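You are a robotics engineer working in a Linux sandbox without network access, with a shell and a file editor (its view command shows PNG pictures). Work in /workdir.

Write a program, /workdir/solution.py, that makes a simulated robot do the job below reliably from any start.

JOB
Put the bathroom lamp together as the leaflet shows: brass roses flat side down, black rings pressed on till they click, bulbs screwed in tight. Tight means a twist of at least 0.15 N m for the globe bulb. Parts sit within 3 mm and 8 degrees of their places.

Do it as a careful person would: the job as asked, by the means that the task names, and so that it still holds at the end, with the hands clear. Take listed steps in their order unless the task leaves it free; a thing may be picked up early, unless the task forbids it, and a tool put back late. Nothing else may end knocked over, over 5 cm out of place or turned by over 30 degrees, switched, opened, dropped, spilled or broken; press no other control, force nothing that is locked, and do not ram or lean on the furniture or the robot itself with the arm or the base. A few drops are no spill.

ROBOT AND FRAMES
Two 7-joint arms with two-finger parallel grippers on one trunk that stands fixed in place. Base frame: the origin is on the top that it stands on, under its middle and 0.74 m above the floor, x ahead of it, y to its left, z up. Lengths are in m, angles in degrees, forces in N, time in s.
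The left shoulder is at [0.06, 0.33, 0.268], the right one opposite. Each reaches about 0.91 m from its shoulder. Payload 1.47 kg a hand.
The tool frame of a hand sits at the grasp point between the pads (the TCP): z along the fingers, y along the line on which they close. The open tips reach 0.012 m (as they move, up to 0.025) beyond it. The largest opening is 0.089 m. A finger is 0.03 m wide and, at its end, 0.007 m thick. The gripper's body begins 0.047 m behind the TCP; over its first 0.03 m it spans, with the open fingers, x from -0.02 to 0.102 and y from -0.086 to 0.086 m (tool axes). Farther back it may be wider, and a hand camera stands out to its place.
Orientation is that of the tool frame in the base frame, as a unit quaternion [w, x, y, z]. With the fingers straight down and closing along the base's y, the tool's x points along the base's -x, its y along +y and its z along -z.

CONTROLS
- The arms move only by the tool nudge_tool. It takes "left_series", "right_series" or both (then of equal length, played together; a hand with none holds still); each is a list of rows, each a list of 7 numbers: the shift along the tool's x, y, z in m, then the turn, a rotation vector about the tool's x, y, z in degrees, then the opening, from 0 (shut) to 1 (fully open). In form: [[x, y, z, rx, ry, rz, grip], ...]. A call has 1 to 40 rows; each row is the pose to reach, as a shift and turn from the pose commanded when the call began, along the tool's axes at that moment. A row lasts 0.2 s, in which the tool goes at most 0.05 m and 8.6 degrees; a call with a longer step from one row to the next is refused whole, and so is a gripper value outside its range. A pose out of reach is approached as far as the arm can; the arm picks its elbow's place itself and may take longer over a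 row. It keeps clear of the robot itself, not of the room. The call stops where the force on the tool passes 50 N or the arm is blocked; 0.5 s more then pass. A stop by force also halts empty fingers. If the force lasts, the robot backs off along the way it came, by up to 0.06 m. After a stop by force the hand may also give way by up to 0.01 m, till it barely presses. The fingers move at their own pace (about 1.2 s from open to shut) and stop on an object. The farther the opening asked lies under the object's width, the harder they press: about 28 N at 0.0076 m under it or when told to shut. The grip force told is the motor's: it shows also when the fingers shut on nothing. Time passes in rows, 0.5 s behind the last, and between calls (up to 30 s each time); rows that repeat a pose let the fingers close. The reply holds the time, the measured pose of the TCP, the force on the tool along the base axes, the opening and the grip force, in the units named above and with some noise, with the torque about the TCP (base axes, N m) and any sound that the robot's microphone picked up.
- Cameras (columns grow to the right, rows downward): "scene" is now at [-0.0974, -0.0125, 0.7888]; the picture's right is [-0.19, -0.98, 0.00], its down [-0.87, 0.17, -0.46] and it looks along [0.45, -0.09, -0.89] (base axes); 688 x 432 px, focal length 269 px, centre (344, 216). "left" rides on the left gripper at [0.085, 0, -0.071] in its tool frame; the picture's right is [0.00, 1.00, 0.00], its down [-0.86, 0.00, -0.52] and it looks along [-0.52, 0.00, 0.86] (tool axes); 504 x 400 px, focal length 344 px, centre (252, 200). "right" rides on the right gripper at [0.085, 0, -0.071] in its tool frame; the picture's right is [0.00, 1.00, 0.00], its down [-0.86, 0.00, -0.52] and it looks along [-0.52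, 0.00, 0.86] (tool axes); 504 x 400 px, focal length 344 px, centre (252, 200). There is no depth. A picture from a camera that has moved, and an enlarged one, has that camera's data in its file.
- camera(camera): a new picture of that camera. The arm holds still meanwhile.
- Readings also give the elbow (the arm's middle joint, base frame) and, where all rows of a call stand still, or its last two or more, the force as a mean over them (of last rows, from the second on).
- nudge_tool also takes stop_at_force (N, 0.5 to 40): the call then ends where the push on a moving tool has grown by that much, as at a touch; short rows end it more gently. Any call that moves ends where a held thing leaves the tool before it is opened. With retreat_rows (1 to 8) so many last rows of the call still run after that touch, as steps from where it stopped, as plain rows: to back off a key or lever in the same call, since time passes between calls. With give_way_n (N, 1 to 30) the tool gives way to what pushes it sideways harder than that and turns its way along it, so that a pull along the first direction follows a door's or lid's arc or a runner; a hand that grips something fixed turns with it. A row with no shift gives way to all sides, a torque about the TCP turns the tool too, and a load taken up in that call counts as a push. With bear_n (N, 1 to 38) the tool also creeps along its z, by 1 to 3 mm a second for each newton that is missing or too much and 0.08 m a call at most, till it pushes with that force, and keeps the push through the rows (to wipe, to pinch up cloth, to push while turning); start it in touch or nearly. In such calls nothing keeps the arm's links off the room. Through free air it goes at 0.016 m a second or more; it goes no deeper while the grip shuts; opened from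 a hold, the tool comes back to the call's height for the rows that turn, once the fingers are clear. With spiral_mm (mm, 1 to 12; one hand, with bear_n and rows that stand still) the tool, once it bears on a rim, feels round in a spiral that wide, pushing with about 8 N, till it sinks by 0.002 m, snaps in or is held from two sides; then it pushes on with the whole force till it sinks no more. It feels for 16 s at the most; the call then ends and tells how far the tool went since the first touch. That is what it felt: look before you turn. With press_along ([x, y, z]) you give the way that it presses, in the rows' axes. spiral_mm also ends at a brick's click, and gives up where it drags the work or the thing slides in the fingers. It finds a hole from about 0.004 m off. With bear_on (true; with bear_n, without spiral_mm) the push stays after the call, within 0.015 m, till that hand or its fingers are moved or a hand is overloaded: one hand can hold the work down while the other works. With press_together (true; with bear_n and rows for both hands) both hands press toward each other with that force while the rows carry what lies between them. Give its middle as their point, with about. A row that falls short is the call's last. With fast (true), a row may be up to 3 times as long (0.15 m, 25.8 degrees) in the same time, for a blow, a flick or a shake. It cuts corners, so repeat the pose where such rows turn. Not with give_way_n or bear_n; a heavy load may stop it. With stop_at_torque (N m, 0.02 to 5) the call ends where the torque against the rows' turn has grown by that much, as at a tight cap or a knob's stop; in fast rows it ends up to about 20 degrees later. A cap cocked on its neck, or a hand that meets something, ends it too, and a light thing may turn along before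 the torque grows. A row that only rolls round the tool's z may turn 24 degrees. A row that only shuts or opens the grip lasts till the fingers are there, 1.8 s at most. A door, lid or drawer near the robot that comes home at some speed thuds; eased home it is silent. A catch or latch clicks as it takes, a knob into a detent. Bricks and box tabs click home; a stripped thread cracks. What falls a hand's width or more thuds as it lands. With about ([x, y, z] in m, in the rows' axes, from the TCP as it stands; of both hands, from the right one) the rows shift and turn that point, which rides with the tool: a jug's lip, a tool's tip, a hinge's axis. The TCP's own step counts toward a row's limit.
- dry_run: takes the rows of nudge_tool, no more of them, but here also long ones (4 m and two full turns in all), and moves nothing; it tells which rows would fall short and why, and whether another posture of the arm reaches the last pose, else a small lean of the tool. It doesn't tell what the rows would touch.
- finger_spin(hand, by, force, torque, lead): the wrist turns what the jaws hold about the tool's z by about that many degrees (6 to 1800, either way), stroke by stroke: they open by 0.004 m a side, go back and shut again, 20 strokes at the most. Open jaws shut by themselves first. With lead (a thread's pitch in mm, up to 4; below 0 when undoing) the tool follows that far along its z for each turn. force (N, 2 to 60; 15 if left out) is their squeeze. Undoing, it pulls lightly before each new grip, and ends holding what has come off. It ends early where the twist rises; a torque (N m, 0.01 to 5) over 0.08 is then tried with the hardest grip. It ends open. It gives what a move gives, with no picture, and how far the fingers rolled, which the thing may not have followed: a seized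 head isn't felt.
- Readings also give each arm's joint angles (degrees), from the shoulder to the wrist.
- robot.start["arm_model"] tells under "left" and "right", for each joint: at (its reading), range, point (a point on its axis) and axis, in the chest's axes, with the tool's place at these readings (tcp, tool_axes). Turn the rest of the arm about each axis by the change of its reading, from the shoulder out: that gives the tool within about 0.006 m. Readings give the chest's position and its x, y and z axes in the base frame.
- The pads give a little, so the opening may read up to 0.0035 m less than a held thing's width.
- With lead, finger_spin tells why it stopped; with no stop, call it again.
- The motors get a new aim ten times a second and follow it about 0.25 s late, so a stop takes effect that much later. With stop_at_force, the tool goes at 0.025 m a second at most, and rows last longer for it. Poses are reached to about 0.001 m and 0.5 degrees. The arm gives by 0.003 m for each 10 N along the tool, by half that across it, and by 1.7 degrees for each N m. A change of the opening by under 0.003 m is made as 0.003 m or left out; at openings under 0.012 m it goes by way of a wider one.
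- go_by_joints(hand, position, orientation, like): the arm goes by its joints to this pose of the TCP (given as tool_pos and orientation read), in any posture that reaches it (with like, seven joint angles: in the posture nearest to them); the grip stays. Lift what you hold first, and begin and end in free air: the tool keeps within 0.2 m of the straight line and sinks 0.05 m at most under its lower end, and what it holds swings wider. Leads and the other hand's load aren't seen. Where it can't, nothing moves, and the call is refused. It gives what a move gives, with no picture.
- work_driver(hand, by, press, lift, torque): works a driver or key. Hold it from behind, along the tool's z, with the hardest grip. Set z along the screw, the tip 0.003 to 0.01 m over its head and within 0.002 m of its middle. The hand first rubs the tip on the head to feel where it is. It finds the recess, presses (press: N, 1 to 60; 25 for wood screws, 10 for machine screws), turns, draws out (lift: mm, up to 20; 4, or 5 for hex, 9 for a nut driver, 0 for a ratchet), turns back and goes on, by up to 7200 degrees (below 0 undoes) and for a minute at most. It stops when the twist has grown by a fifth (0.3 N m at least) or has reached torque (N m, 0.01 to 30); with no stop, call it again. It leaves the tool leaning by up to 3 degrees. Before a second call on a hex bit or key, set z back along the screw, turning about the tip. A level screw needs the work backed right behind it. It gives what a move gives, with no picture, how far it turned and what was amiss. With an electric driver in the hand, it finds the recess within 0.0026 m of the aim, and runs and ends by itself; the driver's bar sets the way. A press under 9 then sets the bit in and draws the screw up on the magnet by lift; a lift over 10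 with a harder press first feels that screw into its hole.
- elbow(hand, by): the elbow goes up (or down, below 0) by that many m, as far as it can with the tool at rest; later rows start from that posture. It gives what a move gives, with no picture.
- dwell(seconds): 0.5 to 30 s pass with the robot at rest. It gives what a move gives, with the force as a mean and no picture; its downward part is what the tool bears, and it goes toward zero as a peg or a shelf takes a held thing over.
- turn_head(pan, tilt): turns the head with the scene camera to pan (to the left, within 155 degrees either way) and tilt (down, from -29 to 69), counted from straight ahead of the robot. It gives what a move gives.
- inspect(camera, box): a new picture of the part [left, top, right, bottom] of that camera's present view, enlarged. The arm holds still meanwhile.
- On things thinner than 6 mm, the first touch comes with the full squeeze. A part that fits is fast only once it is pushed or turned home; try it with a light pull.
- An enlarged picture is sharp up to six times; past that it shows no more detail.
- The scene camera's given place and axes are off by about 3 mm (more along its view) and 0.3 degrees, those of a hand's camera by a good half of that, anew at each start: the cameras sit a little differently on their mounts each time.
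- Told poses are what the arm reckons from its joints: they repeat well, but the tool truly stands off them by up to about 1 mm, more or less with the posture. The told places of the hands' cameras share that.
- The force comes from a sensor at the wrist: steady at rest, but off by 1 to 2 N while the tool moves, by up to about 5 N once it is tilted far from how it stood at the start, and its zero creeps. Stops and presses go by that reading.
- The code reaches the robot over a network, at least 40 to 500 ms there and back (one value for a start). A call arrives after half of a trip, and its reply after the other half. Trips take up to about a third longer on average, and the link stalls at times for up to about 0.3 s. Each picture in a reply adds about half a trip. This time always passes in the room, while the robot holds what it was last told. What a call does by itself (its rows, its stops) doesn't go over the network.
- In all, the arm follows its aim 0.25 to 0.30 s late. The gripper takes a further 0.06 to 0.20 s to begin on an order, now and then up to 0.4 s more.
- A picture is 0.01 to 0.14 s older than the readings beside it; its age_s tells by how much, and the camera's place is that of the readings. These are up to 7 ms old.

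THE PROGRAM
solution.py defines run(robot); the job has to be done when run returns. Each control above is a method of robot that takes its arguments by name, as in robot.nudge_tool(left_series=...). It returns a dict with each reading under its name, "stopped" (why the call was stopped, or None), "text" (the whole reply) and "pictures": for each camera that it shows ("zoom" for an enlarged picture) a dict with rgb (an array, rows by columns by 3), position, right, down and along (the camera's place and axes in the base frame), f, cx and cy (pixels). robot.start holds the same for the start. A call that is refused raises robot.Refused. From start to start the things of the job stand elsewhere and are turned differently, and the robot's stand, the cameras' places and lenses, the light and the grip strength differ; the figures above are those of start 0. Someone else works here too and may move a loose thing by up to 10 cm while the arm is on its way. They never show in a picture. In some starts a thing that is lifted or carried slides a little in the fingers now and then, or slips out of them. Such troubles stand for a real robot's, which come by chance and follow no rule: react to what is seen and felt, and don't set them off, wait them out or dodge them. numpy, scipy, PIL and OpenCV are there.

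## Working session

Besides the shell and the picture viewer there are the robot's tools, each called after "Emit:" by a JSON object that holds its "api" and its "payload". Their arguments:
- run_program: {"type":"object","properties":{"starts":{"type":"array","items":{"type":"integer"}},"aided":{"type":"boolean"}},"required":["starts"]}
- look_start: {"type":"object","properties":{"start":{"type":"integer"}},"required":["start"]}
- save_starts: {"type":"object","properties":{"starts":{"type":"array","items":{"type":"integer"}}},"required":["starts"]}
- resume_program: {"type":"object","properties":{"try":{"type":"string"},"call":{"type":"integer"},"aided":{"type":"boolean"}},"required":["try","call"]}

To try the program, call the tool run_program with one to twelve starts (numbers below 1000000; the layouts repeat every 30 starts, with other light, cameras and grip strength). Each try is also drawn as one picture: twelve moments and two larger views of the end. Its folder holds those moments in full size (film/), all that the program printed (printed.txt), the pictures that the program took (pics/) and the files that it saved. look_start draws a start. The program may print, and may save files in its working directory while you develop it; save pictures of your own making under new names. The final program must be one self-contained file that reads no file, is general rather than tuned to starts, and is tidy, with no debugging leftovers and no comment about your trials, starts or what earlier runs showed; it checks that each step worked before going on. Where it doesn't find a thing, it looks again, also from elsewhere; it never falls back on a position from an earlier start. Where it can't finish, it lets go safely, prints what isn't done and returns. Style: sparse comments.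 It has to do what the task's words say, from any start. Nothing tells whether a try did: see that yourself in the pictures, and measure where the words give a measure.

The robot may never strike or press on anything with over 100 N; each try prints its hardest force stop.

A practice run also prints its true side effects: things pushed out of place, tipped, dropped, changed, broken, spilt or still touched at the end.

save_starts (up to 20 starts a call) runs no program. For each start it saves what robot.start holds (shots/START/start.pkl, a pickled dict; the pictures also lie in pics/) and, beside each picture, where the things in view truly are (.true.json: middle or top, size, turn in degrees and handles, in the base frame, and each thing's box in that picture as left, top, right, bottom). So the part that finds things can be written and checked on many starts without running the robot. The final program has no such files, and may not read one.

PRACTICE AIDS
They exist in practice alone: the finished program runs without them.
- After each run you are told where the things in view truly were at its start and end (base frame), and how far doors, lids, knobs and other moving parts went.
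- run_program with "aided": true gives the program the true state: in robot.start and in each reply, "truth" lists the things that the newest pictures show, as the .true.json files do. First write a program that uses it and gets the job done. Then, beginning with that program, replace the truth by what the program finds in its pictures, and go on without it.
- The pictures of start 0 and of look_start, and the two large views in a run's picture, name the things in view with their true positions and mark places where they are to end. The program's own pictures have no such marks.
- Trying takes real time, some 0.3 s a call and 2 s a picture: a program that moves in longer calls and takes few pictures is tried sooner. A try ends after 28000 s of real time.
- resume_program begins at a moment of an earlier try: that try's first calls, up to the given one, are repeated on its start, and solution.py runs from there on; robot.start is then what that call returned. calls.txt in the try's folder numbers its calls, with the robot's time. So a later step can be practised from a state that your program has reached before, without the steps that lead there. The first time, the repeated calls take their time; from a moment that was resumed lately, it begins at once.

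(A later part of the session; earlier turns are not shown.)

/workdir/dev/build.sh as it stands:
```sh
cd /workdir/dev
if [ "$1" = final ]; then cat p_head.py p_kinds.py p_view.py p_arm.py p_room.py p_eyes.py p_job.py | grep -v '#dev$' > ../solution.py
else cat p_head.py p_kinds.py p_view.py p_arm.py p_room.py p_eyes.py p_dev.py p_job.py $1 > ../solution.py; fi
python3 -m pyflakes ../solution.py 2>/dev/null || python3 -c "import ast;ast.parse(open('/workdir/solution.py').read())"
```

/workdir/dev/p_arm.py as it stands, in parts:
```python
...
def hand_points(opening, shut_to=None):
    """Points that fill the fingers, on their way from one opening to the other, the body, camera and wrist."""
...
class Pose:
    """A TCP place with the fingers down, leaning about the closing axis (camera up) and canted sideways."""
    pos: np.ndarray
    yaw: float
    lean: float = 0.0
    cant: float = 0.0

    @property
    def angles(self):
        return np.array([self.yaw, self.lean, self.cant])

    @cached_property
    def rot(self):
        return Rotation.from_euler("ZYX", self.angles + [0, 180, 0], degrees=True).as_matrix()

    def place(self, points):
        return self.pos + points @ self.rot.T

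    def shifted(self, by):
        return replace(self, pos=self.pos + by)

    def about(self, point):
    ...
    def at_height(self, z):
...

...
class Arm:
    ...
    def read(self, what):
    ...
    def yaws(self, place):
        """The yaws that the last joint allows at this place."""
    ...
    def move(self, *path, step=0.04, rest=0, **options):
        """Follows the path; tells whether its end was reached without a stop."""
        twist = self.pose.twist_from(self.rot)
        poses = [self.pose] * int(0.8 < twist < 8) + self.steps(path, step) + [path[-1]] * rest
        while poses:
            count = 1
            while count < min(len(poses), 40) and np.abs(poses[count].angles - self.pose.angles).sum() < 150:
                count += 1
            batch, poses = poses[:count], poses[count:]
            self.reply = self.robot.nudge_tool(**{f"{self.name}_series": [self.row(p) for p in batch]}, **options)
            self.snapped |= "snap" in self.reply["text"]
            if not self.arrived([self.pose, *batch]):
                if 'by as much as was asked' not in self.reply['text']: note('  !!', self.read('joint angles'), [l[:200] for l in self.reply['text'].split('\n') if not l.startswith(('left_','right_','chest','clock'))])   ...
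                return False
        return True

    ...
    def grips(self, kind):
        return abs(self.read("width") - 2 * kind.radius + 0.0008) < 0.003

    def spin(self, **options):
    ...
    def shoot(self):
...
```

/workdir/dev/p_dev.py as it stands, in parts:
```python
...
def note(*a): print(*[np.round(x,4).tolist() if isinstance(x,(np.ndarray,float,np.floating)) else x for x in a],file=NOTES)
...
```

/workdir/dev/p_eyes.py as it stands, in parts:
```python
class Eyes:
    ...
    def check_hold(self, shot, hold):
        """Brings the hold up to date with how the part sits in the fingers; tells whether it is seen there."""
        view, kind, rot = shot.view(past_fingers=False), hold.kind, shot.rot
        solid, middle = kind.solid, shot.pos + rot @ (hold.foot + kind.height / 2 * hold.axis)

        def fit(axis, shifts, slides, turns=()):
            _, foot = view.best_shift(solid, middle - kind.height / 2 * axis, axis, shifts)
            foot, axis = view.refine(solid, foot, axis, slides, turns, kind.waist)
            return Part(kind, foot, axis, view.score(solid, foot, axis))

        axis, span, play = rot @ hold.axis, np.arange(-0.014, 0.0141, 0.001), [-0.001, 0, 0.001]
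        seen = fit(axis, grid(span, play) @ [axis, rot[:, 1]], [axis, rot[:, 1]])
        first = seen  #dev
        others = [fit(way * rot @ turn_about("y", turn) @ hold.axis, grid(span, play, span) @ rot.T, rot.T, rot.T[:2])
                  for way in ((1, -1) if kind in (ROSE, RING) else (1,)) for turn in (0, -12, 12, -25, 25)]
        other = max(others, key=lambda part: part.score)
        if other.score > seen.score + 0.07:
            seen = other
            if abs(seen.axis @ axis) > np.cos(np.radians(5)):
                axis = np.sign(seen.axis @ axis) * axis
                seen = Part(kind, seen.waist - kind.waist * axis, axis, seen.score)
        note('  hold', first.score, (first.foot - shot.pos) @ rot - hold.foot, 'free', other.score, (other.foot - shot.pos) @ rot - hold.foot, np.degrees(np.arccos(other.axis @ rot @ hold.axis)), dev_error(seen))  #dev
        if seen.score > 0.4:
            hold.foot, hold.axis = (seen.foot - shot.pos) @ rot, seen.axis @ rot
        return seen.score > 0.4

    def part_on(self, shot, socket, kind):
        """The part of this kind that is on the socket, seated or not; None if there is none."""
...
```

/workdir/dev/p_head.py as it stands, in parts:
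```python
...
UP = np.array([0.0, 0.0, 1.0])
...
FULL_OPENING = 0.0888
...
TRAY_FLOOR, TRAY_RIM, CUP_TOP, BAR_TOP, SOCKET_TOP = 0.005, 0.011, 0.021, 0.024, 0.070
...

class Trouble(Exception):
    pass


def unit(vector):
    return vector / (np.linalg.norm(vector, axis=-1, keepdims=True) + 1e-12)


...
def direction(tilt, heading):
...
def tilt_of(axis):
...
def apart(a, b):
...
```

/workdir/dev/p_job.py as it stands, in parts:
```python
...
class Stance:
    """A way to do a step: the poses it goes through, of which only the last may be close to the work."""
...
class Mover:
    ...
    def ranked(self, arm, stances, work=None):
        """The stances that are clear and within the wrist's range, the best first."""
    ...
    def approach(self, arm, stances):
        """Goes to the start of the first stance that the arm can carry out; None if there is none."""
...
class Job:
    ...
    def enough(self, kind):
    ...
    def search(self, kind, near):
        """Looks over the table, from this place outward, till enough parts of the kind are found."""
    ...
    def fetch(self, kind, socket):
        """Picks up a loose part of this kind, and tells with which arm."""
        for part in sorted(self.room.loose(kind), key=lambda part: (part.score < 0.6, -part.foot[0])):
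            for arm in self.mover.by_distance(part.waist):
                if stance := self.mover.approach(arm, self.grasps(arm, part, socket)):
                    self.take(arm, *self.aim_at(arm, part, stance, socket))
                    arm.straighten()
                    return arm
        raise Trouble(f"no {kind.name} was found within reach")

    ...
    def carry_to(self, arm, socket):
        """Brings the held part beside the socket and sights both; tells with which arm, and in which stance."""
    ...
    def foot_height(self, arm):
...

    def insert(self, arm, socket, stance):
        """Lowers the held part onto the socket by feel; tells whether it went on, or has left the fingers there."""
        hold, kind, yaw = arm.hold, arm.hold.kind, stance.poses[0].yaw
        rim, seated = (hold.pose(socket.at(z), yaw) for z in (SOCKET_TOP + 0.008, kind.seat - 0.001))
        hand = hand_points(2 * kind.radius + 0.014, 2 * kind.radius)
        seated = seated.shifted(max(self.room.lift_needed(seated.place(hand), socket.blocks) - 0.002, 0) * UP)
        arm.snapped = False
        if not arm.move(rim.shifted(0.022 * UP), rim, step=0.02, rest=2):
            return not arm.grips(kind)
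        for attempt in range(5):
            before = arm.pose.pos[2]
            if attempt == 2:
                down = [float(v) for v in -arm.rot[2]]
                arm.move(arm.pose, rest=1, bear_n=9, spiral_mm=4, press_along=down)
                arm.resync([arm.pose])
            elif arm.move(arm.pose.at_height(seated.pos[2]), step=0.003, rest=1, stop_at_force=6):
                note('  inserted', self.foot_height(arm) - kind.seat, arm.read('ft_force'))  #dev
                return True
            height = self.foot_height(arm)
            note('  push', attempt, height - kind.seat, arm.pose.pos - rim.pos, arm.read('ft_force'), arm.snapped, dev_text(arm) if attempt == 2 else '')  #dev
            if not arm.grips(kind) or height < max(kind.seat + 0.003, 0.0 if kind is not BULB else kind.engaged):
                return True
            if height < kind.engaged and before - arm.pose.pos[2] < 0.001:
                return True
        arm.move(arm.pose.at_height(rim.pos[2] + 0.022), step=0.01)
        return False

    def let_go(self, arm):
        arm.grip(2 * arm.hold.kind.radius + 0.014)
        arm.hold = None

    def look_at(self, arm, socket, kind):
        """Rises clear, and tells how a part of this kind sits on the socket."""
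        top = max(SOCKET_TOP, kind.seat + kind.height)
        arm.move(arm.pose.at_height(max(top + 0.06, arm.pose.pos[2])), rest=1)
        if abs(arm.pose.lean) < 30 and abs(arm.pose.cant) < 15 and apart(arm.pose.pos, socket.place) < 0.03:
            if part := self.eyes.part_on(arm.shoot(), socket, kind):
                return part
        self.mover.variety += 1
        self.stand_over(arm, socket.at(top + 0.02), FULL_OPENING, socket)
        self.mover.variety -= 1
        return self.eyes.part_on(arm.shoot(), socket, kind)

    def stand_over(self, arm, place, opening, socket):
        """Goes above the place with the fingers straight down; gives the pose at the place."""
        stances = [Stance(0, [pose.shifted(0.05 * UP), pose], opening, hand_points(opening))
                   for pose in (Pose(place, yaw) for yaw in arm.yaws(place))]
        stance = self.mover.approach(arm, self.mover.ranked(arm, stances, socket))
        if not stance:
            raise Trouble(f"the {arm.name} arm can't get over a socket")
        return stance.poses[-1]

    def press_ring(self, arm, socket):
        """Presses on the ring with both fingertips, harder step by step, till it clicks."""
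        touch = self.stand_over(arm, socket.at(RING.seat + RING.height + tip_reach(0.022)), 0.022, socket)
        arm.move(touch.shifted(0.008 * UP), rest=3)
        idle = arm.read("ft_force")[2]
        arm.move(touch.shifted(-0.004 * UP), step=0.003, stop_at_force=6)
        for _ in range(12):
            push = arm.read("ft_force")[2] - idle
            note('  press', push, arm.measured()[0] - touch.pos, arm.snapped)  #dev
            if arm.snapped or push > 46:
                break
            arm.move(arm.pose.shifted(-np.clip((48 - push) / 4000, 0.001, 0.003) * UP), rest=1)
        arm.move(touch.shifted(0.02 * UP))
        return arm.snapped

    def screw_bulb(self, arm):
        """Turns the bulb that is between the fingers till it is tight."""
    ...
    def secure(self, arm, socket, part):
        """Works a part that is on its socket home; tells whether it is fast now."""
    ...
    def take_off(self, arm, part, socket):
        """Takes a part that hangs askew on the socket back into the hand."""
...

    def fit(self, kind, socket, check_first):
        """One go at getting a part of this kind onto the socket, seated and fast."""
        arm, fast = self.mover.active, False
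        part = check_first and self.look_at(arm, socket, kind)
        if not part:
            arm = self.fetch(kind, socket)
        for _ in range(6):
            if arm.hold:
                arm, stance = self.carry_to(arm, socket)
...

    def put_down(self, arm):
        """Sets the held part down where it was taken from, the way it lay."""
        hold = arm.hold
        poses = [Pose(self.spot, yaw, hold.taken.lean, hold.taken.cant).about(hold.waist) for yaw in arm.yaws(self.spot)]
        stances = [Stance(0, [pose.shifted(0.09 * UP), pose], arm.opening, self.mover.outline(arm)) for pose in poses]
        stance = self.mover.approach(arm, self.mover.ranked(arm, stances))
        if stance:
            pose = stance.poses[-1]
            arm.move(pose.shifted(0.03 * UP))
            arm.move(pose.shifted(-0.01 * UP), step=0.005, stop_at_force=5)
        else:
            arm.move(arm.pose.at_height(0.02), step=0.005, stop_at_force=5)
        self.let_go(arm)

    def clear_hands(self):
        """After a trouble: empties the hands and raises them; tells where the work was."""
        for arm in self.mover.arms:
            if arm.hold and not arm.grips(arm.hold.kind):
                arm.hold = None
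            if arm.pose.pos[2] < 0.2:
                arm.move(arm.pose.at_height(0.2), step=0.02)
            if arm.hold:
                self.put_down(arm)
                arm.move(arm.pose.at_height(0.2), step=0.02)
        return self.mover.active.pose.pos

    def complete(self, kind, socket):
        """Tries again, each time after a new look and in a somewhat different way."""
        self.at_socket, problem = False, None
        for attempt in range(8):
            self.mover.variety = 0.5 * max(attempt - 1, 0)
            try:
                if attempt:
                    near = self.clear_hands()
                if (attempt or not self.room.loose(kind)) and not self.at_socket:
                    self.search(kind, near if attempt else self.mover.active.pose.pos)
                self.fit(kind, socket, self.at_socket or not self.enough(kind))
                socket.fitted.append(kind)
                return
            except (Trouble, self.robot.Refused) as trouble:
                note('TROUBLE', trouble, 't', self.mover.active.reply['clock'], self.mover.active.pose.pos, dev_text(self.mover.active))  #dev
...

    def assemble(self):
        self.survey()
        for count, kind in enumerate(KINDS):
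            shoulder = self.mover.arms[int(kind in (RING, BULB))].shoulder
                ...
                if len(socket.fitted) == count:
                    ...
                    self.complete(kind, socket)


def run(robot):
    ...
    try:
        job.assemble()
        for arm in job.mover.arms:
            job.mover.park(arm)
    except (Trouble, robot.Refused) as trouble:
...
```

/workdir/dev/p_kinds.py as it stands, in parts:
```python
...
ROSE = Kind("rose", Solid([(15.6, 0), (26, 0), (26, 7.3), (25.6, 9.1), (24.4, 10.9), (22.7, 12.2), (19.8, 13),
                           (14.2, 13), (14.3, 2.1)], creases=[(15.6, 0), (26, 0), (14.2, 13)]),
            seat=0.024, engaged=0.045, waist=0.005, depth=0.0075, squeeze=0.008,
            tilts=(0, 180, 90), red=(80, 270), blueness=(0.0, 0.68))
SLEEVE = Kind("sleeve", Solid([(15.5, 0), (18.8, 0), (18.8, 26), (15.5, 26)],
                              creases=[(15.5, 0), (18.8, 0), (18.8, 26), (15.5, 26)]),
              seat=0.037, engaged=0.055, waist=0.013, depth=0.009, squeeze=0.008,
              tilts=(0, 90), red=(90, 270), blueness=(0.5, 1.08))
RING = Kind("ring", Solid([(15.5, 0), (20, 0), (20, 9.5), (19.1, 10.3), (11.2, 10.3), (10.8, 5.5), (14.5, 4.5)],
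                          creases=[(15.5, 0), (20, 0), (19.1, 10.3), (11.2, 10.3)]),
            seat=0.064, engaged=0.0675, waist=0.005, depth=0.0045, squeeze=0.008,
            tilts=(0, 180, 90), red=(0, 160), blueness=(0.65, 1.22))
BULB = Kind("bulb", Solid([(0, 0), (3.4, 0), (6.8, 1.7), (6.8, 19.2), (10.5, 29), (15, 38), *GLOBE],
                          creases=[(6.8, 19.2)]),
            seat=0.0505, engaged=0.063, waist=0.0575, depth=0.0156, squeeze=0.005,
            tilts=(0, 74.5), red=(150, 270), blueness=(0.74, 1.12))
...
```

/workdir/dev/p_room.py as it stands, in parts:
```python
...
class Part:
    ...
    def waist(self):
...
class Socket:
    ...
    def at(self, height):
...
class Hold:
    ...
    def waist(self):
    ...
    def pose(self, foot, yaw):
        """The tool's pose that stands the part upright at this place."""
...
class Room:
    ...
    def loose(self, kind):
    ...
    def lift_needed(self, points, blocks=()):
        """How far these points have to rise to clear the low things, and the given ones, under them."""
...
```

```bash
cd /workdir/runs/021_start18; grep -n "TROUBLE\|!!\|^[A-Z]\|sockets\|  socket 0.[0-4]\|swing" out.txt | cut -c1-330; echo; tail -52 out.txt | grep -v '\[d' | cut -c1-200
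```

```text
5:sockets [5.1, 3.53, 3.4, 2.67, 2.62] 0.9136 [0.3111, -0.0221, 0.024] 0.8757 [0.2482, 0.0686, 0.024] 0.8545 [0.1849, 0.1599, 0.024]
20:ROSE [0.3111, -0.0221, 0.024] t 59.4
53:  !! [6.1, 2.4, 48.5, 134.4, -2.4, 43.8, -43.1] ["left joints allow a turn about the tool's z of: [130.0, -210.0]", 'stopped in row 2 (left hand): the held thing left the tool; the commanded pose is now the measured one']
54:TROUBLE a rose wasn't lifted t 153.5 [0.3098, -0.0213, 0.1204] ["left joints allow a turn about the tool's z of: [130.0, -210.0]", 'stopped in row 2 (left hand): the held thing left the tool; the commanded pose is now the measured one']
75:  !! [8.5, 15.6, 44.6, 137.3, -20.3, 32.5, -30.7] ["left joints allow a turn about the tool's z of: [170.0, -220.0]", 'the left tool went since the first touch: [-0.0003, 0.0018, -0.0007]', 'stops so far: 1, the hardest at 50 N', 'stopped in row 2 (left hand): the force on the tool passed its limit at 50 N (the readings are f
88:TROUBLE a rose doesn't go home t 232.2 [0.3092, -0.0208, 0.13] ["left joints allow a turn about the tool's z of: [130.0, -220.0]", 'stops so far: 1, the hardest at 50 N']
119:TROUBLE a rose doesn't go home t 307.3 [0.3097, -0.0197, 0.13] ["left joints allow a turn about the tool's z of: [170.0, -220.0]", 'stops so far: 1, the hardest at 50 N']
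139:  !! [-2.5, 21.9, 56.3, 134.1, -30.6, 39.1, -1.7] ["left joints allow a turn about the tool's z of: [200.0, -190.0]", 'the left tool went since the first touch: [-0.0002, -0.0009, -0.0348]', 'stops so far: 1, the hardest at 50 N', 'stopped in row 2 (left hand): it sank and bears again, or is held from two sides; the commande
152:TROUBLE a rose doesn't go home t 383.7 [0.3099, -0.0191, 0.13] ["left joints allow a turn about the tool's z of: [170.0, -260.0]", 'stops so far: 1, the hardest at 50 N']
182:TROUBLE a rose doesn't go home t 457.6 [0.3107, -0.0181, 0.13] ["left joints allow a turn about the tool's z of: [140.0, -250.0]", 'stops so far: 1, the hardest at 50 N']
193:  !! [-64.6, -23.5, 120.4, 134.2, 31.1, 39.3, -67.1] ["left joints allow a turn about the tool's z of: [120.0, -240.0]", 'the left tool went since the first touch: [-0.0006, -0.0015, -0.0363]', 'stops so far: 1, the hardest at 50 N', 'stopped in row 2 (left hand): it sank and bears again, or is held from two sides; the comma
216:TROUBLE a rose doesn't go home t 538.2 [0.3105, -0.0177, 0.13] ["left joints allow a turn about the tool's z of: [230.0, -200.0]", 'stops so far: 1, the hardest at 50 N']
239:  !! [-8.7, 17.8, 62.3, 135.8, -26.0, 38.5, 24.0] ["left joints allow a turn about the tool's z of: [230.0, -160.0]", 'stops so far: 1, the hardest at 50 N', 'stopped in row 2 (left hand): the held thing left the tool; the commanded pose is now the measured one']
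240:TROUBLE a rose wasn't lifted t 597.9 [0.3116, -0.0186, 0.0688] ["left joints allow a turn about the tool's z of: [230.0, -160.0]", 'stops so far: 1, the hardest at 50 N', 'stopped in row 2 (left hand): the held thing left the tool; the commanded pose is now the measured one']
251:  !! [-13.5, 16.3, 67.9, 134.8, -22.4, 42.2, 8.2] ["left joints allow a turn about the tool's z of: [210.0, -180.0]", 'the left tool went since the first touch: [-0.0014, 0.0006, -0.0044]', 'stops so far: 1, the hardest at 50 N']
265:  !! [10.9, 33.8, 53.2, 117.1, -37.2, 68.6, -3.0] ["left joints allow a turn about the tool's z of: [190.0, -190.0]", 'the left tool went since the first touch: [-0.0056, 0.0041, -0.0007]', 'stops so far: 1, the hardest at 50 N']
284:TROUBLE a rose doesn't go home t 720.8 [0.3059, -0.0128, 0.1198] ["left joints allow a turn about the tool's z of: [220.0, -210.0]", 'stops so far: 1, the hardest at 50 N']
286:ROSE [0.2474, 0.0706, 0.024] t 733.7
322:TROUBLE a rose doesn't go home t 823.0 [0.2407, 0.0778, 0.1198] ["left joints allow a turn about the tool's z of: [130.0, -270.0]", 'stops so far: 1, the hardest at 50 N']
339:ROSE [0.1849, 0.1599, 0.024] t 869.5
363:  !! [100.1, -67.1, -70.4, 177.9, -69.5, 68.4, -1.6] ["left joints allow a turn about the tool's z of: [180.0, -190.0]", 'the left tool went since the first touch: [-0.0065, 0.0048, -0.0017]', 'stops so far: 2, the hardest at 50 N', 'stopped in row 2 (left hand): the force on the tool passed its limit at 50 N (the readings a
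378:  !! [104.8, -60.9, -67.6, 175.6, -65.4, 66.7, -0.2] ["left joints allow a turn about the tool's z of: [180.0, -230.0]", 'the left tool went since the first touch: [0.0, -0.0009, -0.0376]', 'stops so far: 2, the hardest at 50 N', 'stopped in row 2 (left hand): it sank and bears again, or is held from two sides; the commanded
384:TROUBLE a rose doesn't go home t 986.1 [0.1729, 0.1729, 0.1198] ["left joints allow a turn about the tool's z of: [190.0, -250.0]", 'stops so far: 2, the hardest at 50 N']
410:  !! [89.7, -50.3, -55.8, 179.4, -55.5, 51.5, -9.9] ["left joints allow a turn about the tool's z of: [180.0, -190.0]", 'the left tool went since the first touch: [-0.0003, -0.001, -0.0007]', 'stops so far: 2, the hardest at 50 N', 'stopped in row 2 (left hand): it sank and bears again, or is held from two sides; the command
422:  !! [96.9, -69.3, -69.7, 179.6, -69.5, 69.6, -1.7] ["left joints allow a turn about the tool's z of: [180.0, -100.0]", 'the left tool went since the first touch: [-0.0054, 0.0045, -0.0019]', 'stops so far: 2, the hardest at 50 N']
429:TROUBLE a rose hangs askew on its socket t 1113.9 [0.1728, 0.1747, 0.14] ["left joints allow a turn about the tool's z of: [140.0, -300.0]", 'stops so far: 2, the hardest at 50 N']
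435:TROUBLE a rose hangs askew on its socket t 1120.7 [0.1728, 0.1747, 0.14] ["left joints allow a turn about the tool's z of: [190.0, -250.0]", 'stops so far: 2, the hardest at 50 N']
438:TROUBLE a rose hangs askew on its socket t 1123.8 [0.1728, 0.1747, 0.2] ["left joints allow a turn about the tool's z of: [200.0, -240.0]", 'stops so far: 2, the hardest at 50 N']
441:TROUBLE a rose hangs askew on its socket t 1125.5 [0.1728, 0.1747, 0.2] ["left joints allow a turn about the tool's z of: [200.0, -240.0]", 'stops so far: 2, the hardest at 50 N']
444:TROUBLE a rose hangs askew on its socket t 1127.1 [0.1728, 0.1747, 0.2] ["left joints allow a turn about the tool's z of: [200.0, -240.0]", 'stops so far: 2, the hardest at 50 N']
447:TROUBLE a rose hangs askew on its socket t 1128.8 [0.1728, 0.1747, 0.2] ["left joints allow a turn about the tool's z of: [200.0, -240.0]", 'stops so far: 2, the hardest at 50 N']
450:TROUBLE a rose hangs askew on its socket t 1130.5 [0.1728, 0.1747, 0.2] ["left joints allow a turn about the tool's z of: [200.0, -240.0]", 'stops so far: 2, the hardest at 50 N']
451:SLEEVE [0.2407, 0.0797, 0.024] t 1130.5
464:RING [0.2309, 0.0904, 0.024] t 1159.2
483:BULB [0.2317, 0.0889, 0.024] t 1202.0
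494:  !! [31.2, 7.3, 36.9, 128.3, -5.4, 46.8, -40.6] ["right joints allow a turn about the tool's z of: [220.0, -170.0]", 'the right tool went since the first touch: [0.0022, -0.0003, -0.0074]', 'stops so far: 2, the hardest at 50 N', 'stopped in row 2 (right hand): it sank and bears again, or is held from two sides; the command
500:END ["rose on the socket at [ 0.3  -0.01]: a rose doesn't go home", 'rose on the socket at [0.17 0.17]: a rose hangs askew on its socket'] 1322.9

  on socket 0.7929 [-0.0057, 0.0033, 0.0071] 0.0 ERR [-0.9, -2.0, 6.6] tilt 0/0
TROUBLE a rose hangs askew on its socket t 1130.5 [0.1728, 0.1747, 0.2] ["left joints allow a turn about the tool's z of: [200.0, -240.0]", 'stops so far: 2, the hardest at 50 N']
SLEEVE [0.2407, 0.0797, 0.024] t 1130.5
 stance left cost 1.108 angles [84.0, 0.0, 0.0] turn 65 wrist 0.2417 open 0.0536 via 0 z 0.1231 t 1130.5
  tipped 0.8601 0.6265 [-0.0001, -0.0006, 0.0009]
  examine [0.83, 0.47, 0.48, 0.0] [0.358, 0.4345, 0.005] [0.0, 0.0, 1.0] ERR [-0.0, -0.5, -0.0] tilt 0/0
  gripped 0.0384 22.6 [-0.8, 0.0, 0.2]
 stance left cost 0.0164 angles [81.0, -0.0, -0.0] turn 135 wrist 0.2368 open 0.0296 via 0 z 0.1281 t 1146.0
  hold 0.6938 [0.0, -0.0001, -0.0007] free 0.7315 [-0.0002, 0.0001, -0.0006] 0.8292 ERR [-1.1, 0.1, -0.1] tilt 0/0
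  socket 0.8031 [-0.0098, 0.0106, 0.0] ERR [-1.1, 0.4]
  push 0 0.0003 [-0.0001, -0.0001, -0.0407] [-1.3, 0.2, 0.9] False 
  on socket 0.676 [0.0, -0.001, 0.0017] 0.0 ERR [-1.0, -0.6, 1.7] tilt 0/0
RING [0.2309, 0.0904, 0.024] t 1159.2
 stance right cost 1.3532 angles [-112.0, 0.0, -0.0] turn 135 wrist 0.25 open 0.056 via 0 z 0.1199 t 45.3
  tipped 0.8979 1.694 [0.0005, 0.0011, 0.0035]
  examine [0.85, 0.0] [0.3603, -0.2036, 0.005] [0.0, 0.0, 1.0] ERR [-0.7, -0.6, 0.2] tilt 0/0
  gripped 0.0404 21.7 [-0.3, -0.5, 0.4]
 stance right cost 0.1132 angles [-67.0, -0.0, -0.0] turn 135 wrist 0.3838 open 0.032 via 0 z 0.1249 t 1178.8
  hold 0.6082 [0.0, -0.0003, 0.0007] free 0.6376 [0.0006, -0.0002, 0.0001] 0.539 ERR [-0.1, -0.3, -1.4] tilt 0/1
  socket 0.7889 [0.0008, -0.0015, 0.0] ERR [-0.3, -1.1]
  inserted -0.0002 [0.2, -0.4, 1.4]
  on socket 0.8914 [-0.0004, 0.0007, 0.0004] 0.0 ERR [-0.7, -0.4, -0.4] tilt 0/0
 stance right cost 0.0129 angles [-67.0, 0.0, 0.0] turn 135 wrist 0.3847 open 0.022 via 0 z 0.1493 t 1190.1
  press 1.1 [0.0, -0.0002, 0.0009] False
  press 6.8 [0.0001, -0.0, 0.0008] False
  press 10.6 [0.0007, 0.0008, -0.0005] True
  on socket 0.8982 [-0.0002, 0.0001, -0.001] 0.0 ERR [-0.5, -1.0, -0.8] tilt 0/0
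BULB [0.2317, 0.0889, 0.024] t 1202.0
 stance right cost 1.1388 angles [-127.0, 0.0, 0.0] turn 135 wrist 0.2356 open 0.0612 via 0 z 0.1602 t 1202.0
  examine [0.87, 0.26, 0.2, 0.2] [0.3632, -0.2884, 0.005] [0.0, 0.0, 1.0] ERR [-0.8, -0.4, 0.0] tilt 0/0
  gripped 0.0444 17.8 [-0.4, -0.4, 0.4]
 stance right cost 0.1686 angles [-67.0, -0.0, -0.0] turn 135 wrist 0.3884 open 0.0402 via 0 z 0.1652 t 1216.9
  hold 0.6081 [-0.0, 0.0012, -0.0016] free 0.7783 [-0.0015, 0.0039, 0.0014] 4.3092 ERR [-1.3, -2.2, -2.4] tilt 0/4
  socket 0.8334 [-0.0001, -0.0003, 0.04] ERR [-0.4, -1.3]
  push 0 0.0137 [-0.001, 0.0002, -0.0138] [-1.2, -1.0, 0.6] False 
  push 1 0.0138 [-0.0013, 0.0004, -0.0137] [-1.1, -0.2, 1.1] False 
  !! [31.2, 7.3, 36.9, 128.3, -5.4, 46.8, -40.6] ["right joints allow a turn about the tool's z of: [220.0, -170.0]", 'the right tool went since the first touch: [0.0022, -0.0003, -0.0074]', 'stops so
  push 2 0.0055 [0.0005, 0.0, -0.022] [-1.9, -0.8, 0.5] False ["right joints allow a turn about the tool's z of: [220.0, -170.0]", 'the right tool went since the first touch: [0.0022, -0.0003, -0.0074
  spin  720.0 [0.2326, 0.0905, 0.1179] []
  spin the twist at the wrist rose to the torque asked for 320.0 [0.2318, 0.0892, 0.1158] []
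  on socket 0.9298 [-0.0005, 0.0006, -0.0] 0.0 ERR [0.1, -0.7, -0.5] tilt 0/0
END ["rose on the socket at [ 0.3  -0.01]: a rose doesn't go home", 'rose on the socket at [0.17 0.17]: a rose hangs askew on its socket'] 1322.9
```

```bash
cd /workdir/runs/021_start18; sed -n '68,78p;131,140p;244,252p;339,364p' out.txt | grep -v '\[d' | sed 's/\["left joints allow[^]]*\]",//' | cut -c1-210
```

```text
  gripped 0.054 25.0 [0.0, -0.2, 0.1]
 stance left cost 0.252 angles [81.0, -0.0, -0.0] turn 135 wrist 0.3545 open 0.044 via 0 z 0.1198 t 190.3
  hold 0.8556 [0.0, 0.0001, 0.0007] free 0.8766 [-0.001, 0.0001, 0.0015] 0.3526 ERR [-1.7, -2.3, 2.5] tilt 0/0
  socket 0.7047 [-0.0, 0.0004, 0.0] ERR [-1.4, 0.9]
  push 0 0.0351 [-0.0001, -0.0015, -0.0189] [1.0, -3.9, -1.2] False 
  push 1 0.0033 [-0.0002, -0.0018, -0.0507] [0.2, -1.2, 0.7] False 
  !! [8.5, 15.6, 44.6, 137.3, -20.3, 32.5, -30.7]  'the left tool went since the first touch: [-0.0003, 0.0018, -0.0007]', 'stops so far: 1, the hardest at 50 N', 'stopped in row 2 (left hand): the force on the
  push 2 0.0025 [-0.0002, -0.0002, -0.0515] [0.2, 1.6, 0.3] False  'the left tool went since the first touch: [-0.0003, 0.0018, -0.0007]', 'stops so far: 1, the hardest at 50 N', 'stopped in row 2 (left hand): 
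  on socket 0.8557 [-0.0003, -0.0018, 0.0044] 0.0 ERR [-1.7, -1.0, 3.9] tilt 0/0
 stance left cost 1.0173 angles [80.0, 0.0, -0.0] turn 135 wrist 0.3545 open 0.068 via 0 z 0.1393 t 334.0
  gripped 0.0532 22.7 [0.2, -0.4, 0.4]
 stance left cost 0.4733 angles [101.0, -0.0, -0.0] turn 155 wrist 0.3532 open 0.044 via 0 z 0.1198 t 343.9
  hold 0.8604 [0.0, -0.0, 0.0037] free 0.7961 [-0.0006, -0.0, 0.0042] 0.5295 ERR [-0.6, -1.8, 1.7] tilt 0/0
  socket 0.7825 [0.0, 0.0001, 0.0] ERR [-1.3, 1.2]
  push 0 0.0391 [0.0004, -0.001, -0.0149] [1.0, -3.4, -0.6] False 
  push 1 0.0384 [-0.0, -0.0014, -0.0156] [0.9, -3.4, -0.6] False 
  !! [-2.5, 21.9, 56.3, 134.1, -30.6, 39.1, -1.7]  'the left tool went since the first touch: [-0.0002, -0.0009, -0.0348]', 'stops so far: 1, the hardest at 50 N', 'stopped in row 2 (left hand): it sank and bea
  push 2 0.0009 [-0.0, -0.0024, -0.0531] [-0.7, 0.4, 0.7] False  'the left tool went since the first touch: [-0.0002, -0.0009, -0.0348]', 'stops so far: 1, the hardest at 50 N', 'stopped in row 2 (left hand): i
  gripped 0.0536 24.1 [-0.4, -0.3, 0.5]
 stance left cost 0.4659 angles [121.0, -0.0, -0.0] turn 175 wrist 0.353 open 0.044 via 0 z 0.1198 t 612.0
  hold 0.8183 [-0.0, -0.0001, 0.0055] free 0.8717 [-0.0011, -0.0002, 0.0064] 0.3888 ERR [0.7, -2.1, 2.7] tilt 0/0
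  socket 0.7986 [-0.0002, 0.0001, 0.0] ERR [-0.7, 1.2]
  push 0 0.0406 [0.0004, -0.0012, -0.0134] [1.4, -3.2, -0.4] False 
  push 1 0.0406 [0.0004, -0.0013, -0.0134] [1.6, -2.3, -0.1] False 
  !! [-13.5, 16.3, 67.9, 134.8, -22.4, 42.2, 8.2]  'the left tool went since the first touch: [-0.0014, 0.0006, -0.0044]', 'stops so far: 1, the hardest at 50 N']
  push 2 0.0363 [-0.001, -0.0004, -0.0177] [1.4, -1.9, 4.3] False  'the left tool went since the first touch: [-0.0014, 0.0006, -0.0044]', 'stops so far: 1, the hardest at 50 N']
ROSE [0.1849, 0.1599, 0.024] t 869.5
 stance left cost 0.0209 angles [91.0, 20.0, 0.0] turn 138 wrist 0.3328 open 0.0888 via 0 z 0.3542 t 869.5
scan rose 0.85@0.272,0.352 0.84@0.358,0.353 | sleeve 0.83@0.360,0.434 0.78@0.184,0.435 0.78@0.272,0.434 | ring 0.83@0.273,-0.206 0.80@0.185,-0.209 0.78@0.360,-0.203 | bulb 0.95@0.188,-0.294 0.95@0.276,-0.291 0.
 stance left cost 2.6542 angles [49.0, 0.0, 0.0] turn 45 wrist 0.223 open 0.068 via 0 z 0.1183 t 873.5
  tipped 0.9008 0.8648 [-0.0007, -0.0007, 0.002]
  examine [0.9, 0.74] [0.3563, 0.3531, 0.005] [0.0, 0.0, 1.0] ERR [-0.7, 0.1, -0.5] tilt 0/0
  gripped 0.0536 26.0 [-0.4, 0.2, 0.4]
 stance left cost 1.3511 angles [81.0, -0.0, -0.0] turn 135 wrist 0.1375 open 0.044 via 0 z 0.1233 t 891.5
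  hold 0.7655 [0.0, 0.0004, -0.0007] free 0.7984 [0.0009, 0.0004, -0.0014] 0.369 ERR [-0.2, 0.1, 0.8] tilt 0/0
  socket 0.6614 [-0.0073, 0.0096, 0.0] ERR [-1.3, 0.4]
  push 0 0.0011 [-0.0001, -0.0001, -0.0529] [-1.1, -0.2, 0.9] False 
  on socket 0.8673 [0.0003, -0.0017, 0.0042] 0.0 ERR [-1.1, -1.2, 3.7] tilt 0/0
 stance left cost 3.2167 angles [81.0, 0.0, 0.0] turn 135 wrist 0.1273 open 0.068 via 0 z 0.138 t 907.0
  gripped 0.0536 24.8 [-0.9, 0.2, 0.3]
 stance left cost 2.7242 angles [81.0, -0.0, 0.0] turn 135 wrist 0.1255 open 0.044 via 0 z 0.1198 t 916.8
  hold 0.8739 [-0.0, -0.0, 0.0027] free 0.8228 [-0.0005, -0.0001, 0.0032] 0.6626 ERR [-0.7, -1.3, 1.6] tilt 0/0
  socket 0.7051 [0.0001, -0.0002, 0.0] ERR [-1.2, 0.2]
  push 0 0.0364 [-0.0, -0.001, -0.0176] [-0.9, -3.1, -0.5] False 
  push 1 0.0227 [-0.0, -0.0011, -0.0313] [-0.3, -4.0, -0.8] False 
  !! [100.1, -67.1, -70.4, 177.9, -69.5, 68.4, -1.6]  'the left tool went since the first touch: [-0.0065, 0.0048, -0.0017]', 'stops so far: 2, the hardest at 50 N', 'stopped in row 2 (left hand): the force on 
  push 2 0.0 [-0.0062, 0.0038, -0.054] [-1.2, 0.2, -0.2] False  'the left tool went since the first touch: [-0.0065, 0.0048, -0.0017]', 'stops so far: 2, the hardest at 50 N', 'stopped in row 2 (left hand): the
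```

```bash
cd /workdir/dev; python3 - <<'E'
def sub(f,a,b,n=1):
    s=open(f).read(); assert a in s,(f,a); open(f,'w').write(s.replace(a,b,n))
def between(f,a,b,new):
    s=open(f).read(); i=s.index(a); j=s.index(b,i); open(f,'w').write(s[:i]+new+s[j:])
sub('p_head.py','''class Trouble(Exception):
    pass
''','''class Trouble(Exception):
    pass


class Missing(Trouble):
    pass
''')
sub('p_arm.py','''        return abs(self.read("width") - 2 * kind.radius + 0.0008) < 0.003
''','''        return abs(self.read("width") - 2 * kind.radius) < 0.0034

    @property
    def loaded(self):
        return self.read("width") > self.opening + 0.0015
''')
sub('p_eyes.py','''            if abs(seen.axis @ axis) > np.cos(np.radians(5)):
                axis = np.sign(seen.axis @ axis) * axis
                seen = Part(kind, seen.waist - kind.waist * axis, axis, seen.score)
''','''            if abs(seen.axis @ axis) > np.cos(np.radians(1.5 if kind is BULB else 4)):
                seen.axis = np.sign(seen.axis @ axis) * axis
''')
between('p_job.py','    def insert(self','    def let_go','''    def insert(self, arm, socket, stance, offset):
        """Lowers the held part onto the socket by feel; tells whether it went on, or has left the fingers there."""
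        hold, kind, yaw = arm.hold, arm.hold.kind, stance.poses[0].yaw
        rim, seated = (hold.pose(socket.at(z) + offset * direction(90, yaw), yaw)
                       for z in (SOCKET_TOP + 0.008, kind.seat - 0.001))
        hand = seated.place(hand_points(2 * kind.radius + 0.014, 2 * kind.radius))
        lowest = seated.pos[2] + max(self.room.lift_needed(hand, socket.blocks) - 0.002, 0)
        arm.snapped = False
        if not arm.move(rim.shifted(0.022 * UP), rim, step=0.02, rest=2):
            return not arm.loaded
        idle, height, stalls = arm.read("ft_force"), np.inf, 0
        while stalls < 4:
            if arm.move(arm.pose.at_height(lowest), step=0.003, rest=1, stop_at_force=6 + stalls) or not arm.loaded:
                note('  inserted', self.foot_height(arm) - kind.seat, arm.read('ft_force'))  #dev
                return True
            last, height = height, self.foot_height(arm)
            stalls += last - height < 0.001
            note('  push', stalls, height - kind.seat, arm.pose.pos - rim.pos, arm.read('ft_force') - idle, arm.snapped)  #dev
            if height < kind.engaged and (stalls or height < kind.seat + 0.004 or kind in (RING, BULB)):
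                return True
            arm.move(arm.pose.shifted(np.clip(0.0003 * (arm.read("ft_force") - idle), -0.001, 0.001) * [1, 1, 0]))
        arm.move(arm.pose.at_height(rim.pos[2] + 0.022), step=0.01)
        return False

''')
between('p_job.py','    def look_at(self','    def press_ring','''    def look_at(self, arm, socket, kind):
        """Rises clear, and tells how a part of this kind sits on the socket. A second look is from another side."""
        top = max(SOCKET_TOP, kind.seat + kind.height)
        arm.move(arm.pose.at_height(max(top + 0.06, arm.pose.pos[2])), rest=1)
        over = abs(arm.pose.lean) < 30 and apart(arm.pose.pos, socket.place) < 0.03 and arm.pose.pos[2] < top + 0.1
        for turn in ((None, 60) if over else (0, 60)):
            if turn is not None:
                self.stand_over(arm, socket.at(top + 0.02), FULL_OPENING, socket, turn)
            if part := self.eyes.part_on(arm.shoot(), socket, kind):
                return part
        return None

    def stand_over(self, arm, place, opening, socket, turn=0):
        """Goes above the place with the fingers straight down, if it can after such a turn; gives the pose there."""
        stances = [Stance(3 * (abs(pose.yaw - arm.pose.yaw) < turn), [pose.shifted(0.05 * UP), pose], opening,
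                          hand_points(opening)) for pose in (Pose(place, yaw) for yaw in arm.yaws(place))]
        stance = self.mover.approach(arm, self.mover.ranked(arm, stances, socket))
        if not stance:
            raise Trouble(f"the {arm.name} arm can't get over a socket")
        return stance.poses[-1]

''')
between('p_job.py','    def fit(self','    def put_down','''    def mount(self, arm, socket, offset):
        """Puts the held part on the socket; tells with which arm, and whether it needs no more work."""
        kind = arm.hold.kind
        arm, stance = self.carry_to(arm, socket)
        if not self.insert(arm, socket, stance, offset):
            return arm, False
        if kind is BULB and arm.grips(kind) and arm.hold.slant < 1.5 and abs(arm.hold.waist[0]) < 0.0015:
            return arm, self.screw_bulb(arm)
        self.let_go(arm)
        return arm, kind in (ROSE, SLEEVE) or kind is RING and arm.snapped

    def fit(self, kind, socket, again):
        """One go at getting a part of this kind onto the socket, seated and fast."""
        arm, fast = self.mover.active, kind in (ROSE, SLEEVE)
        near = arm.pose.pos
        may_be_on = apart(near, socket.place) < 0.1 if again else not self.enough(kind)
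        part = may_be_on and self.look_at(arm, socket, kind)
        if not part:
            if again or not self.room.loose(kind):
                self.search(kind, near)
            arm = self.fetch(kind, socket)
        for offset in (0, 0.002, -0.002, 0, 0.0035, -0.0035, 0):
            if arm.hold:
                arm, fast = self.mount(arm, socket, offset)
            elif fast and part.seated:
                return
            elif kind in (RING, BULB) and part.foot[2] < kind.engaged + 0.002:
                fast = self.secure(arm, socket, part)
            else:
                self.take_off(arm, part, socket)
            if not arm.hold and not (part := self.look_at(arm, socket, kind)):
                raise Trouble(f"a {kind.name} didn't stay on its socket")
        raise Trouble(f"a {kind.name} doesn't go home")

''')
between('p_job.py','    def clear_hands','    def assemble','''    def clear_hands(self):
        for arm in self.mover.arms:
            arm.hold = arm.hold if arm.loaded else None
            if arm.pose.pos[2] < 0.16:
                arm.move(arm.pose.at_height(0.16), step=0.02)
            if arm.hold:
                self.put_down(arm)
                arm.move(arm.pose.at_height(0.16), step=0.02)

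    def complete(self, kind, socket):
        """Tries till the part is on, each time after a new look and in a somewhat different way."""
        attempt = 0
        while attempt < 9:
            self.mover.variety = 0.4 * max(attempt - 1, 0)
            try:
                self.clear_hands()
                self.fit(kind, socket, attempt > 0)
                socket.fitted.append(kind)
                return
            except (Trouble, self.robot.Refused) as trouble:
                note('TROUBLE', trouble, 't', self.mover.active.reply['clock'], self.mover.active.pose.pos)  #dev
                attempt += 5 if isinstance(trouble, Missing) else 1
                fault = f"the {kind.name} on the socket at {np.round(socket.place[:2], 2)}, and what goes on it: {trouble}"
        self.faults.append(fault)

''')
sub('p_job.py','''        raise Trouble(f"no {kind.name} was found within reach")''','''        raise Missing(f"no {kind.name} was found within reach")''')
sub('p_job.py','''        job.assemble()
''','''        job.assemble()
        job.clear_hands()
''')
sub('p_room.py','''    @cached_property
    def block''','''    @property
    def seated(self):
        slack = 0.004 if self.kind in (RING, BULB) else 0.009
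        return self.foot[2] < self.kind.seat + slack and tilt_of(self.axis) < 7

    @cached_property
    def block''')
sub('p_arm.py',"if not l.startswith(('left_','right_','chest','clock'))])  #dev","if not l.startswith(('left_','right_','chest','clock','left joints','right joints'))])  #dev")
E
sh build.sh
```

```text
(no output)
```

Emit:
{"api": "run_program", "payload": {"starts": [18,3], "aided": true}}

```text
start 18: the program ran to its end; ended at 779 s after 333 calls; force stops 0; side effects: none; picture: runs/022_start18/film.png
truly, at the start (base frame, m): lamp bar middle [0.248, 0.07, 0.035], turned -55.0 degrees; lamp rose middle [0.182, 0.35, 0.012], turned -90.0 degrees; fluted sleeve middle [0.182, 0.435, 0.018], turned -90.0 degrees; lamp rose middle [0.27, 0.35, 0.012], turned -90.0 degrees; fluted sleeve middle [0.27, 0.435, 0.018], turned -90.0 degrees; lamp rose middle [0.358, 0.35, 0.012], turned -90.0 degrees; fluted sleeve middle [0.358, 0.435, 0.018], turned -90.0 degrees; locking ring middle [0.185, -0.21, 0.01], turned -88.0 degrees; globe bulb middle [0.188, -0.294, 0.045], turned -88.0 degrees; locking ring middle [0.273, -0.206, 0.01], turned -88.0 degrees; globe bulb middle [0.276, -0.291, 0.045], turned -88.0 degrees; locking ring middle [0.361, -0.203, 0.01], turned -88.0 degrees; globe bulb middle [0.364, -0.288, 0.045], turned -88.0 degrees; bathroom lamp leaflet middle [0.517, 0.08, 0.133], turned -90.0 degrees; blue sleeve tray middle [0.27, 0.39, 0.006], turned -90.0 degrees; blue bulb tray middle [0.275, -0.251, 0.011], turned -88.0 degrees
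truly, at the end (base frame, m): lamp bar middle [0.248, 0.07, 0.035], turned -55.0 degrees; lamp rose middle [0.185, 0.161, 0.031], turned 173.0 degrees; fluted sleeve middle [0.185, 0.16, 0.05], turned 150.0 degrees; lamp rose middle [0.248, 0.07, 0.031], turned -130.0 degrees; fluted sleeve middle [0.248, 0.071, 0.05], turned -94.0 degrees; lamp rose middle [0.312, -0.02, 0.031], turned -179.0 degrees; fluted sleeve middle [0.311, -0.02, 0.05], turned -94.0 degrees; locking ring middle [0.311, -0.02, 0.069], turned -85.0 degrees; globe bulb middle [0.311, -0.02, 0.091], turned -12.0 degrees; locking ring middle [0.248, 0.07, 0.069], turned -78.0 degrees; globe bulb middle [0.248, 0.07, 0.091], turned -33.0 degrees; locking ring middle [0.185, 0.161, 0.069], turned -34.0 degrees; globe bulb middle [0.185, 0.161, 0.091], turned -52.0 degrees; blue sleeve tray middle [0.27, 0.39, 0.006], turned -90.0 degrees; blue bulb tray middle [0.275, -0.251, 0.011], turned -88.0 degrees
solution.py:841: RuntimeWarning: invalid value encountered in arccos
  note('  hold', first.score, (first.foot - shot.pos) @ rot - hold.foot, 'free', other.score, (other.foot - shot.pos) @ rot - hold.foot, np.degrees(np.arccos(other.axis @ rot @ hold.axis)), dev_error(seen))  #dev

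start 3: the program ran to its end; ended at 776 s after 308 calls; force stops 0; side effects: none; picture: runs/022_start3/film.png
truly, at the start (base frame, m): lamp bar middle [0.283, -0.133, 0.035], turned 65.0 degrees; lamp rose middle [0.192, 0.165, 0.012], turned -84.0 degrees; fluted sleeve middle [0.183, 0.25, 0.018], turned -84.0 degrees; lamp rose middle [0.279, 0.174, 0.012], turned -84.0 degrees; fluted sleeve middle [0.271, 0.258, 0.018], turned -84.0 degrees; lamp rose middle [0.367, 0.182, 0.012], turned -84.0 degrees; fluted sleeve middle [0.359, 0.267, 0.018], turned -84.0 degrees; locking ring middle [0.188, -0.401, 0.01], turned -88.0 degrees; globe bulb middle [0.192, -0.485, 0.045], turned -88.0 degrees; locking ring middle [0.276, -0.397, 0.01], turned -88.0 degrees; globe bulb middle [0.28, -0.482, 0.045], turned -88.0 degrees; locking ring middle [0.364, -0.393, 0.01], turned -88.0 degrees; globe bulb middle [0.367, -0.478, 0.045], turned -88.0 degrees; bathroom lamp leaflet middle [0.517, -0.12, 0.133], turned -90.0 degrees; blue bulb tray middle [0.278, -0.442, 0.011], turned -88.0 degrees; blue sleeve tray middle [0.275, 0.214, 0.006], turned -84.0 degrees
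truly, at the end (base frame, m): lamp bar middle [0.284, -0.133, 0.035], turned 64.0 degrees; lamp rose middle [0.332, -0.033, 0.031], turned -57.0 degrees; fluted sleeve middle [0.332, -0.034, 0.05], turned -76.0 degrees; lamp rose middle [0.284, -0.133, 0.031], turned -74.0 degrees; fluted sleeve middle [0.284, -0.133, 0.05], turned -111.0 degrees; lamp rose middle [0.237, -0.232, 0.031], turned 153.0 degrees; fluted sleeve middle [0.236, -0.232, 0.05], turned -111.0 degrees; locking ring middle [0.237, -0.232, 0.069], turned -81.0 degrees; globe bulb middle [0.237, -0.232, 0.091], turned -29.0 degrees; locking ring middle [0.284, -0.133, 0.069], turned -89.0 degrees; globe bulb middle [0.284, -0.133, 0.091], turned -29.0 degrees; locking ring middle [0.332, -0.034, 0.069], turned -68.0 degrees; globe bulb middle [0.332, -0.034, 0.091], turned -51.0 degrees; blue bulb tray middle [0.278, -0.442, 0.011], turned -88.0 degrees; blue sleeve tray middle [0.275, 0.214, 0.006], turned -84.0 degrees
solution.py:841: RuntimeWarning: invalid value encountered in arccos
  note('  hold', first.score, (first.foot - shot.pos) @ rot - hold.foot, 'free', other.score, (other.foot - shot.pos) @ rot - hold.foot, np.degrees(np.arccos(other.axis @ rot @ hold.axis)), dev_error(seen))  #dev
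```

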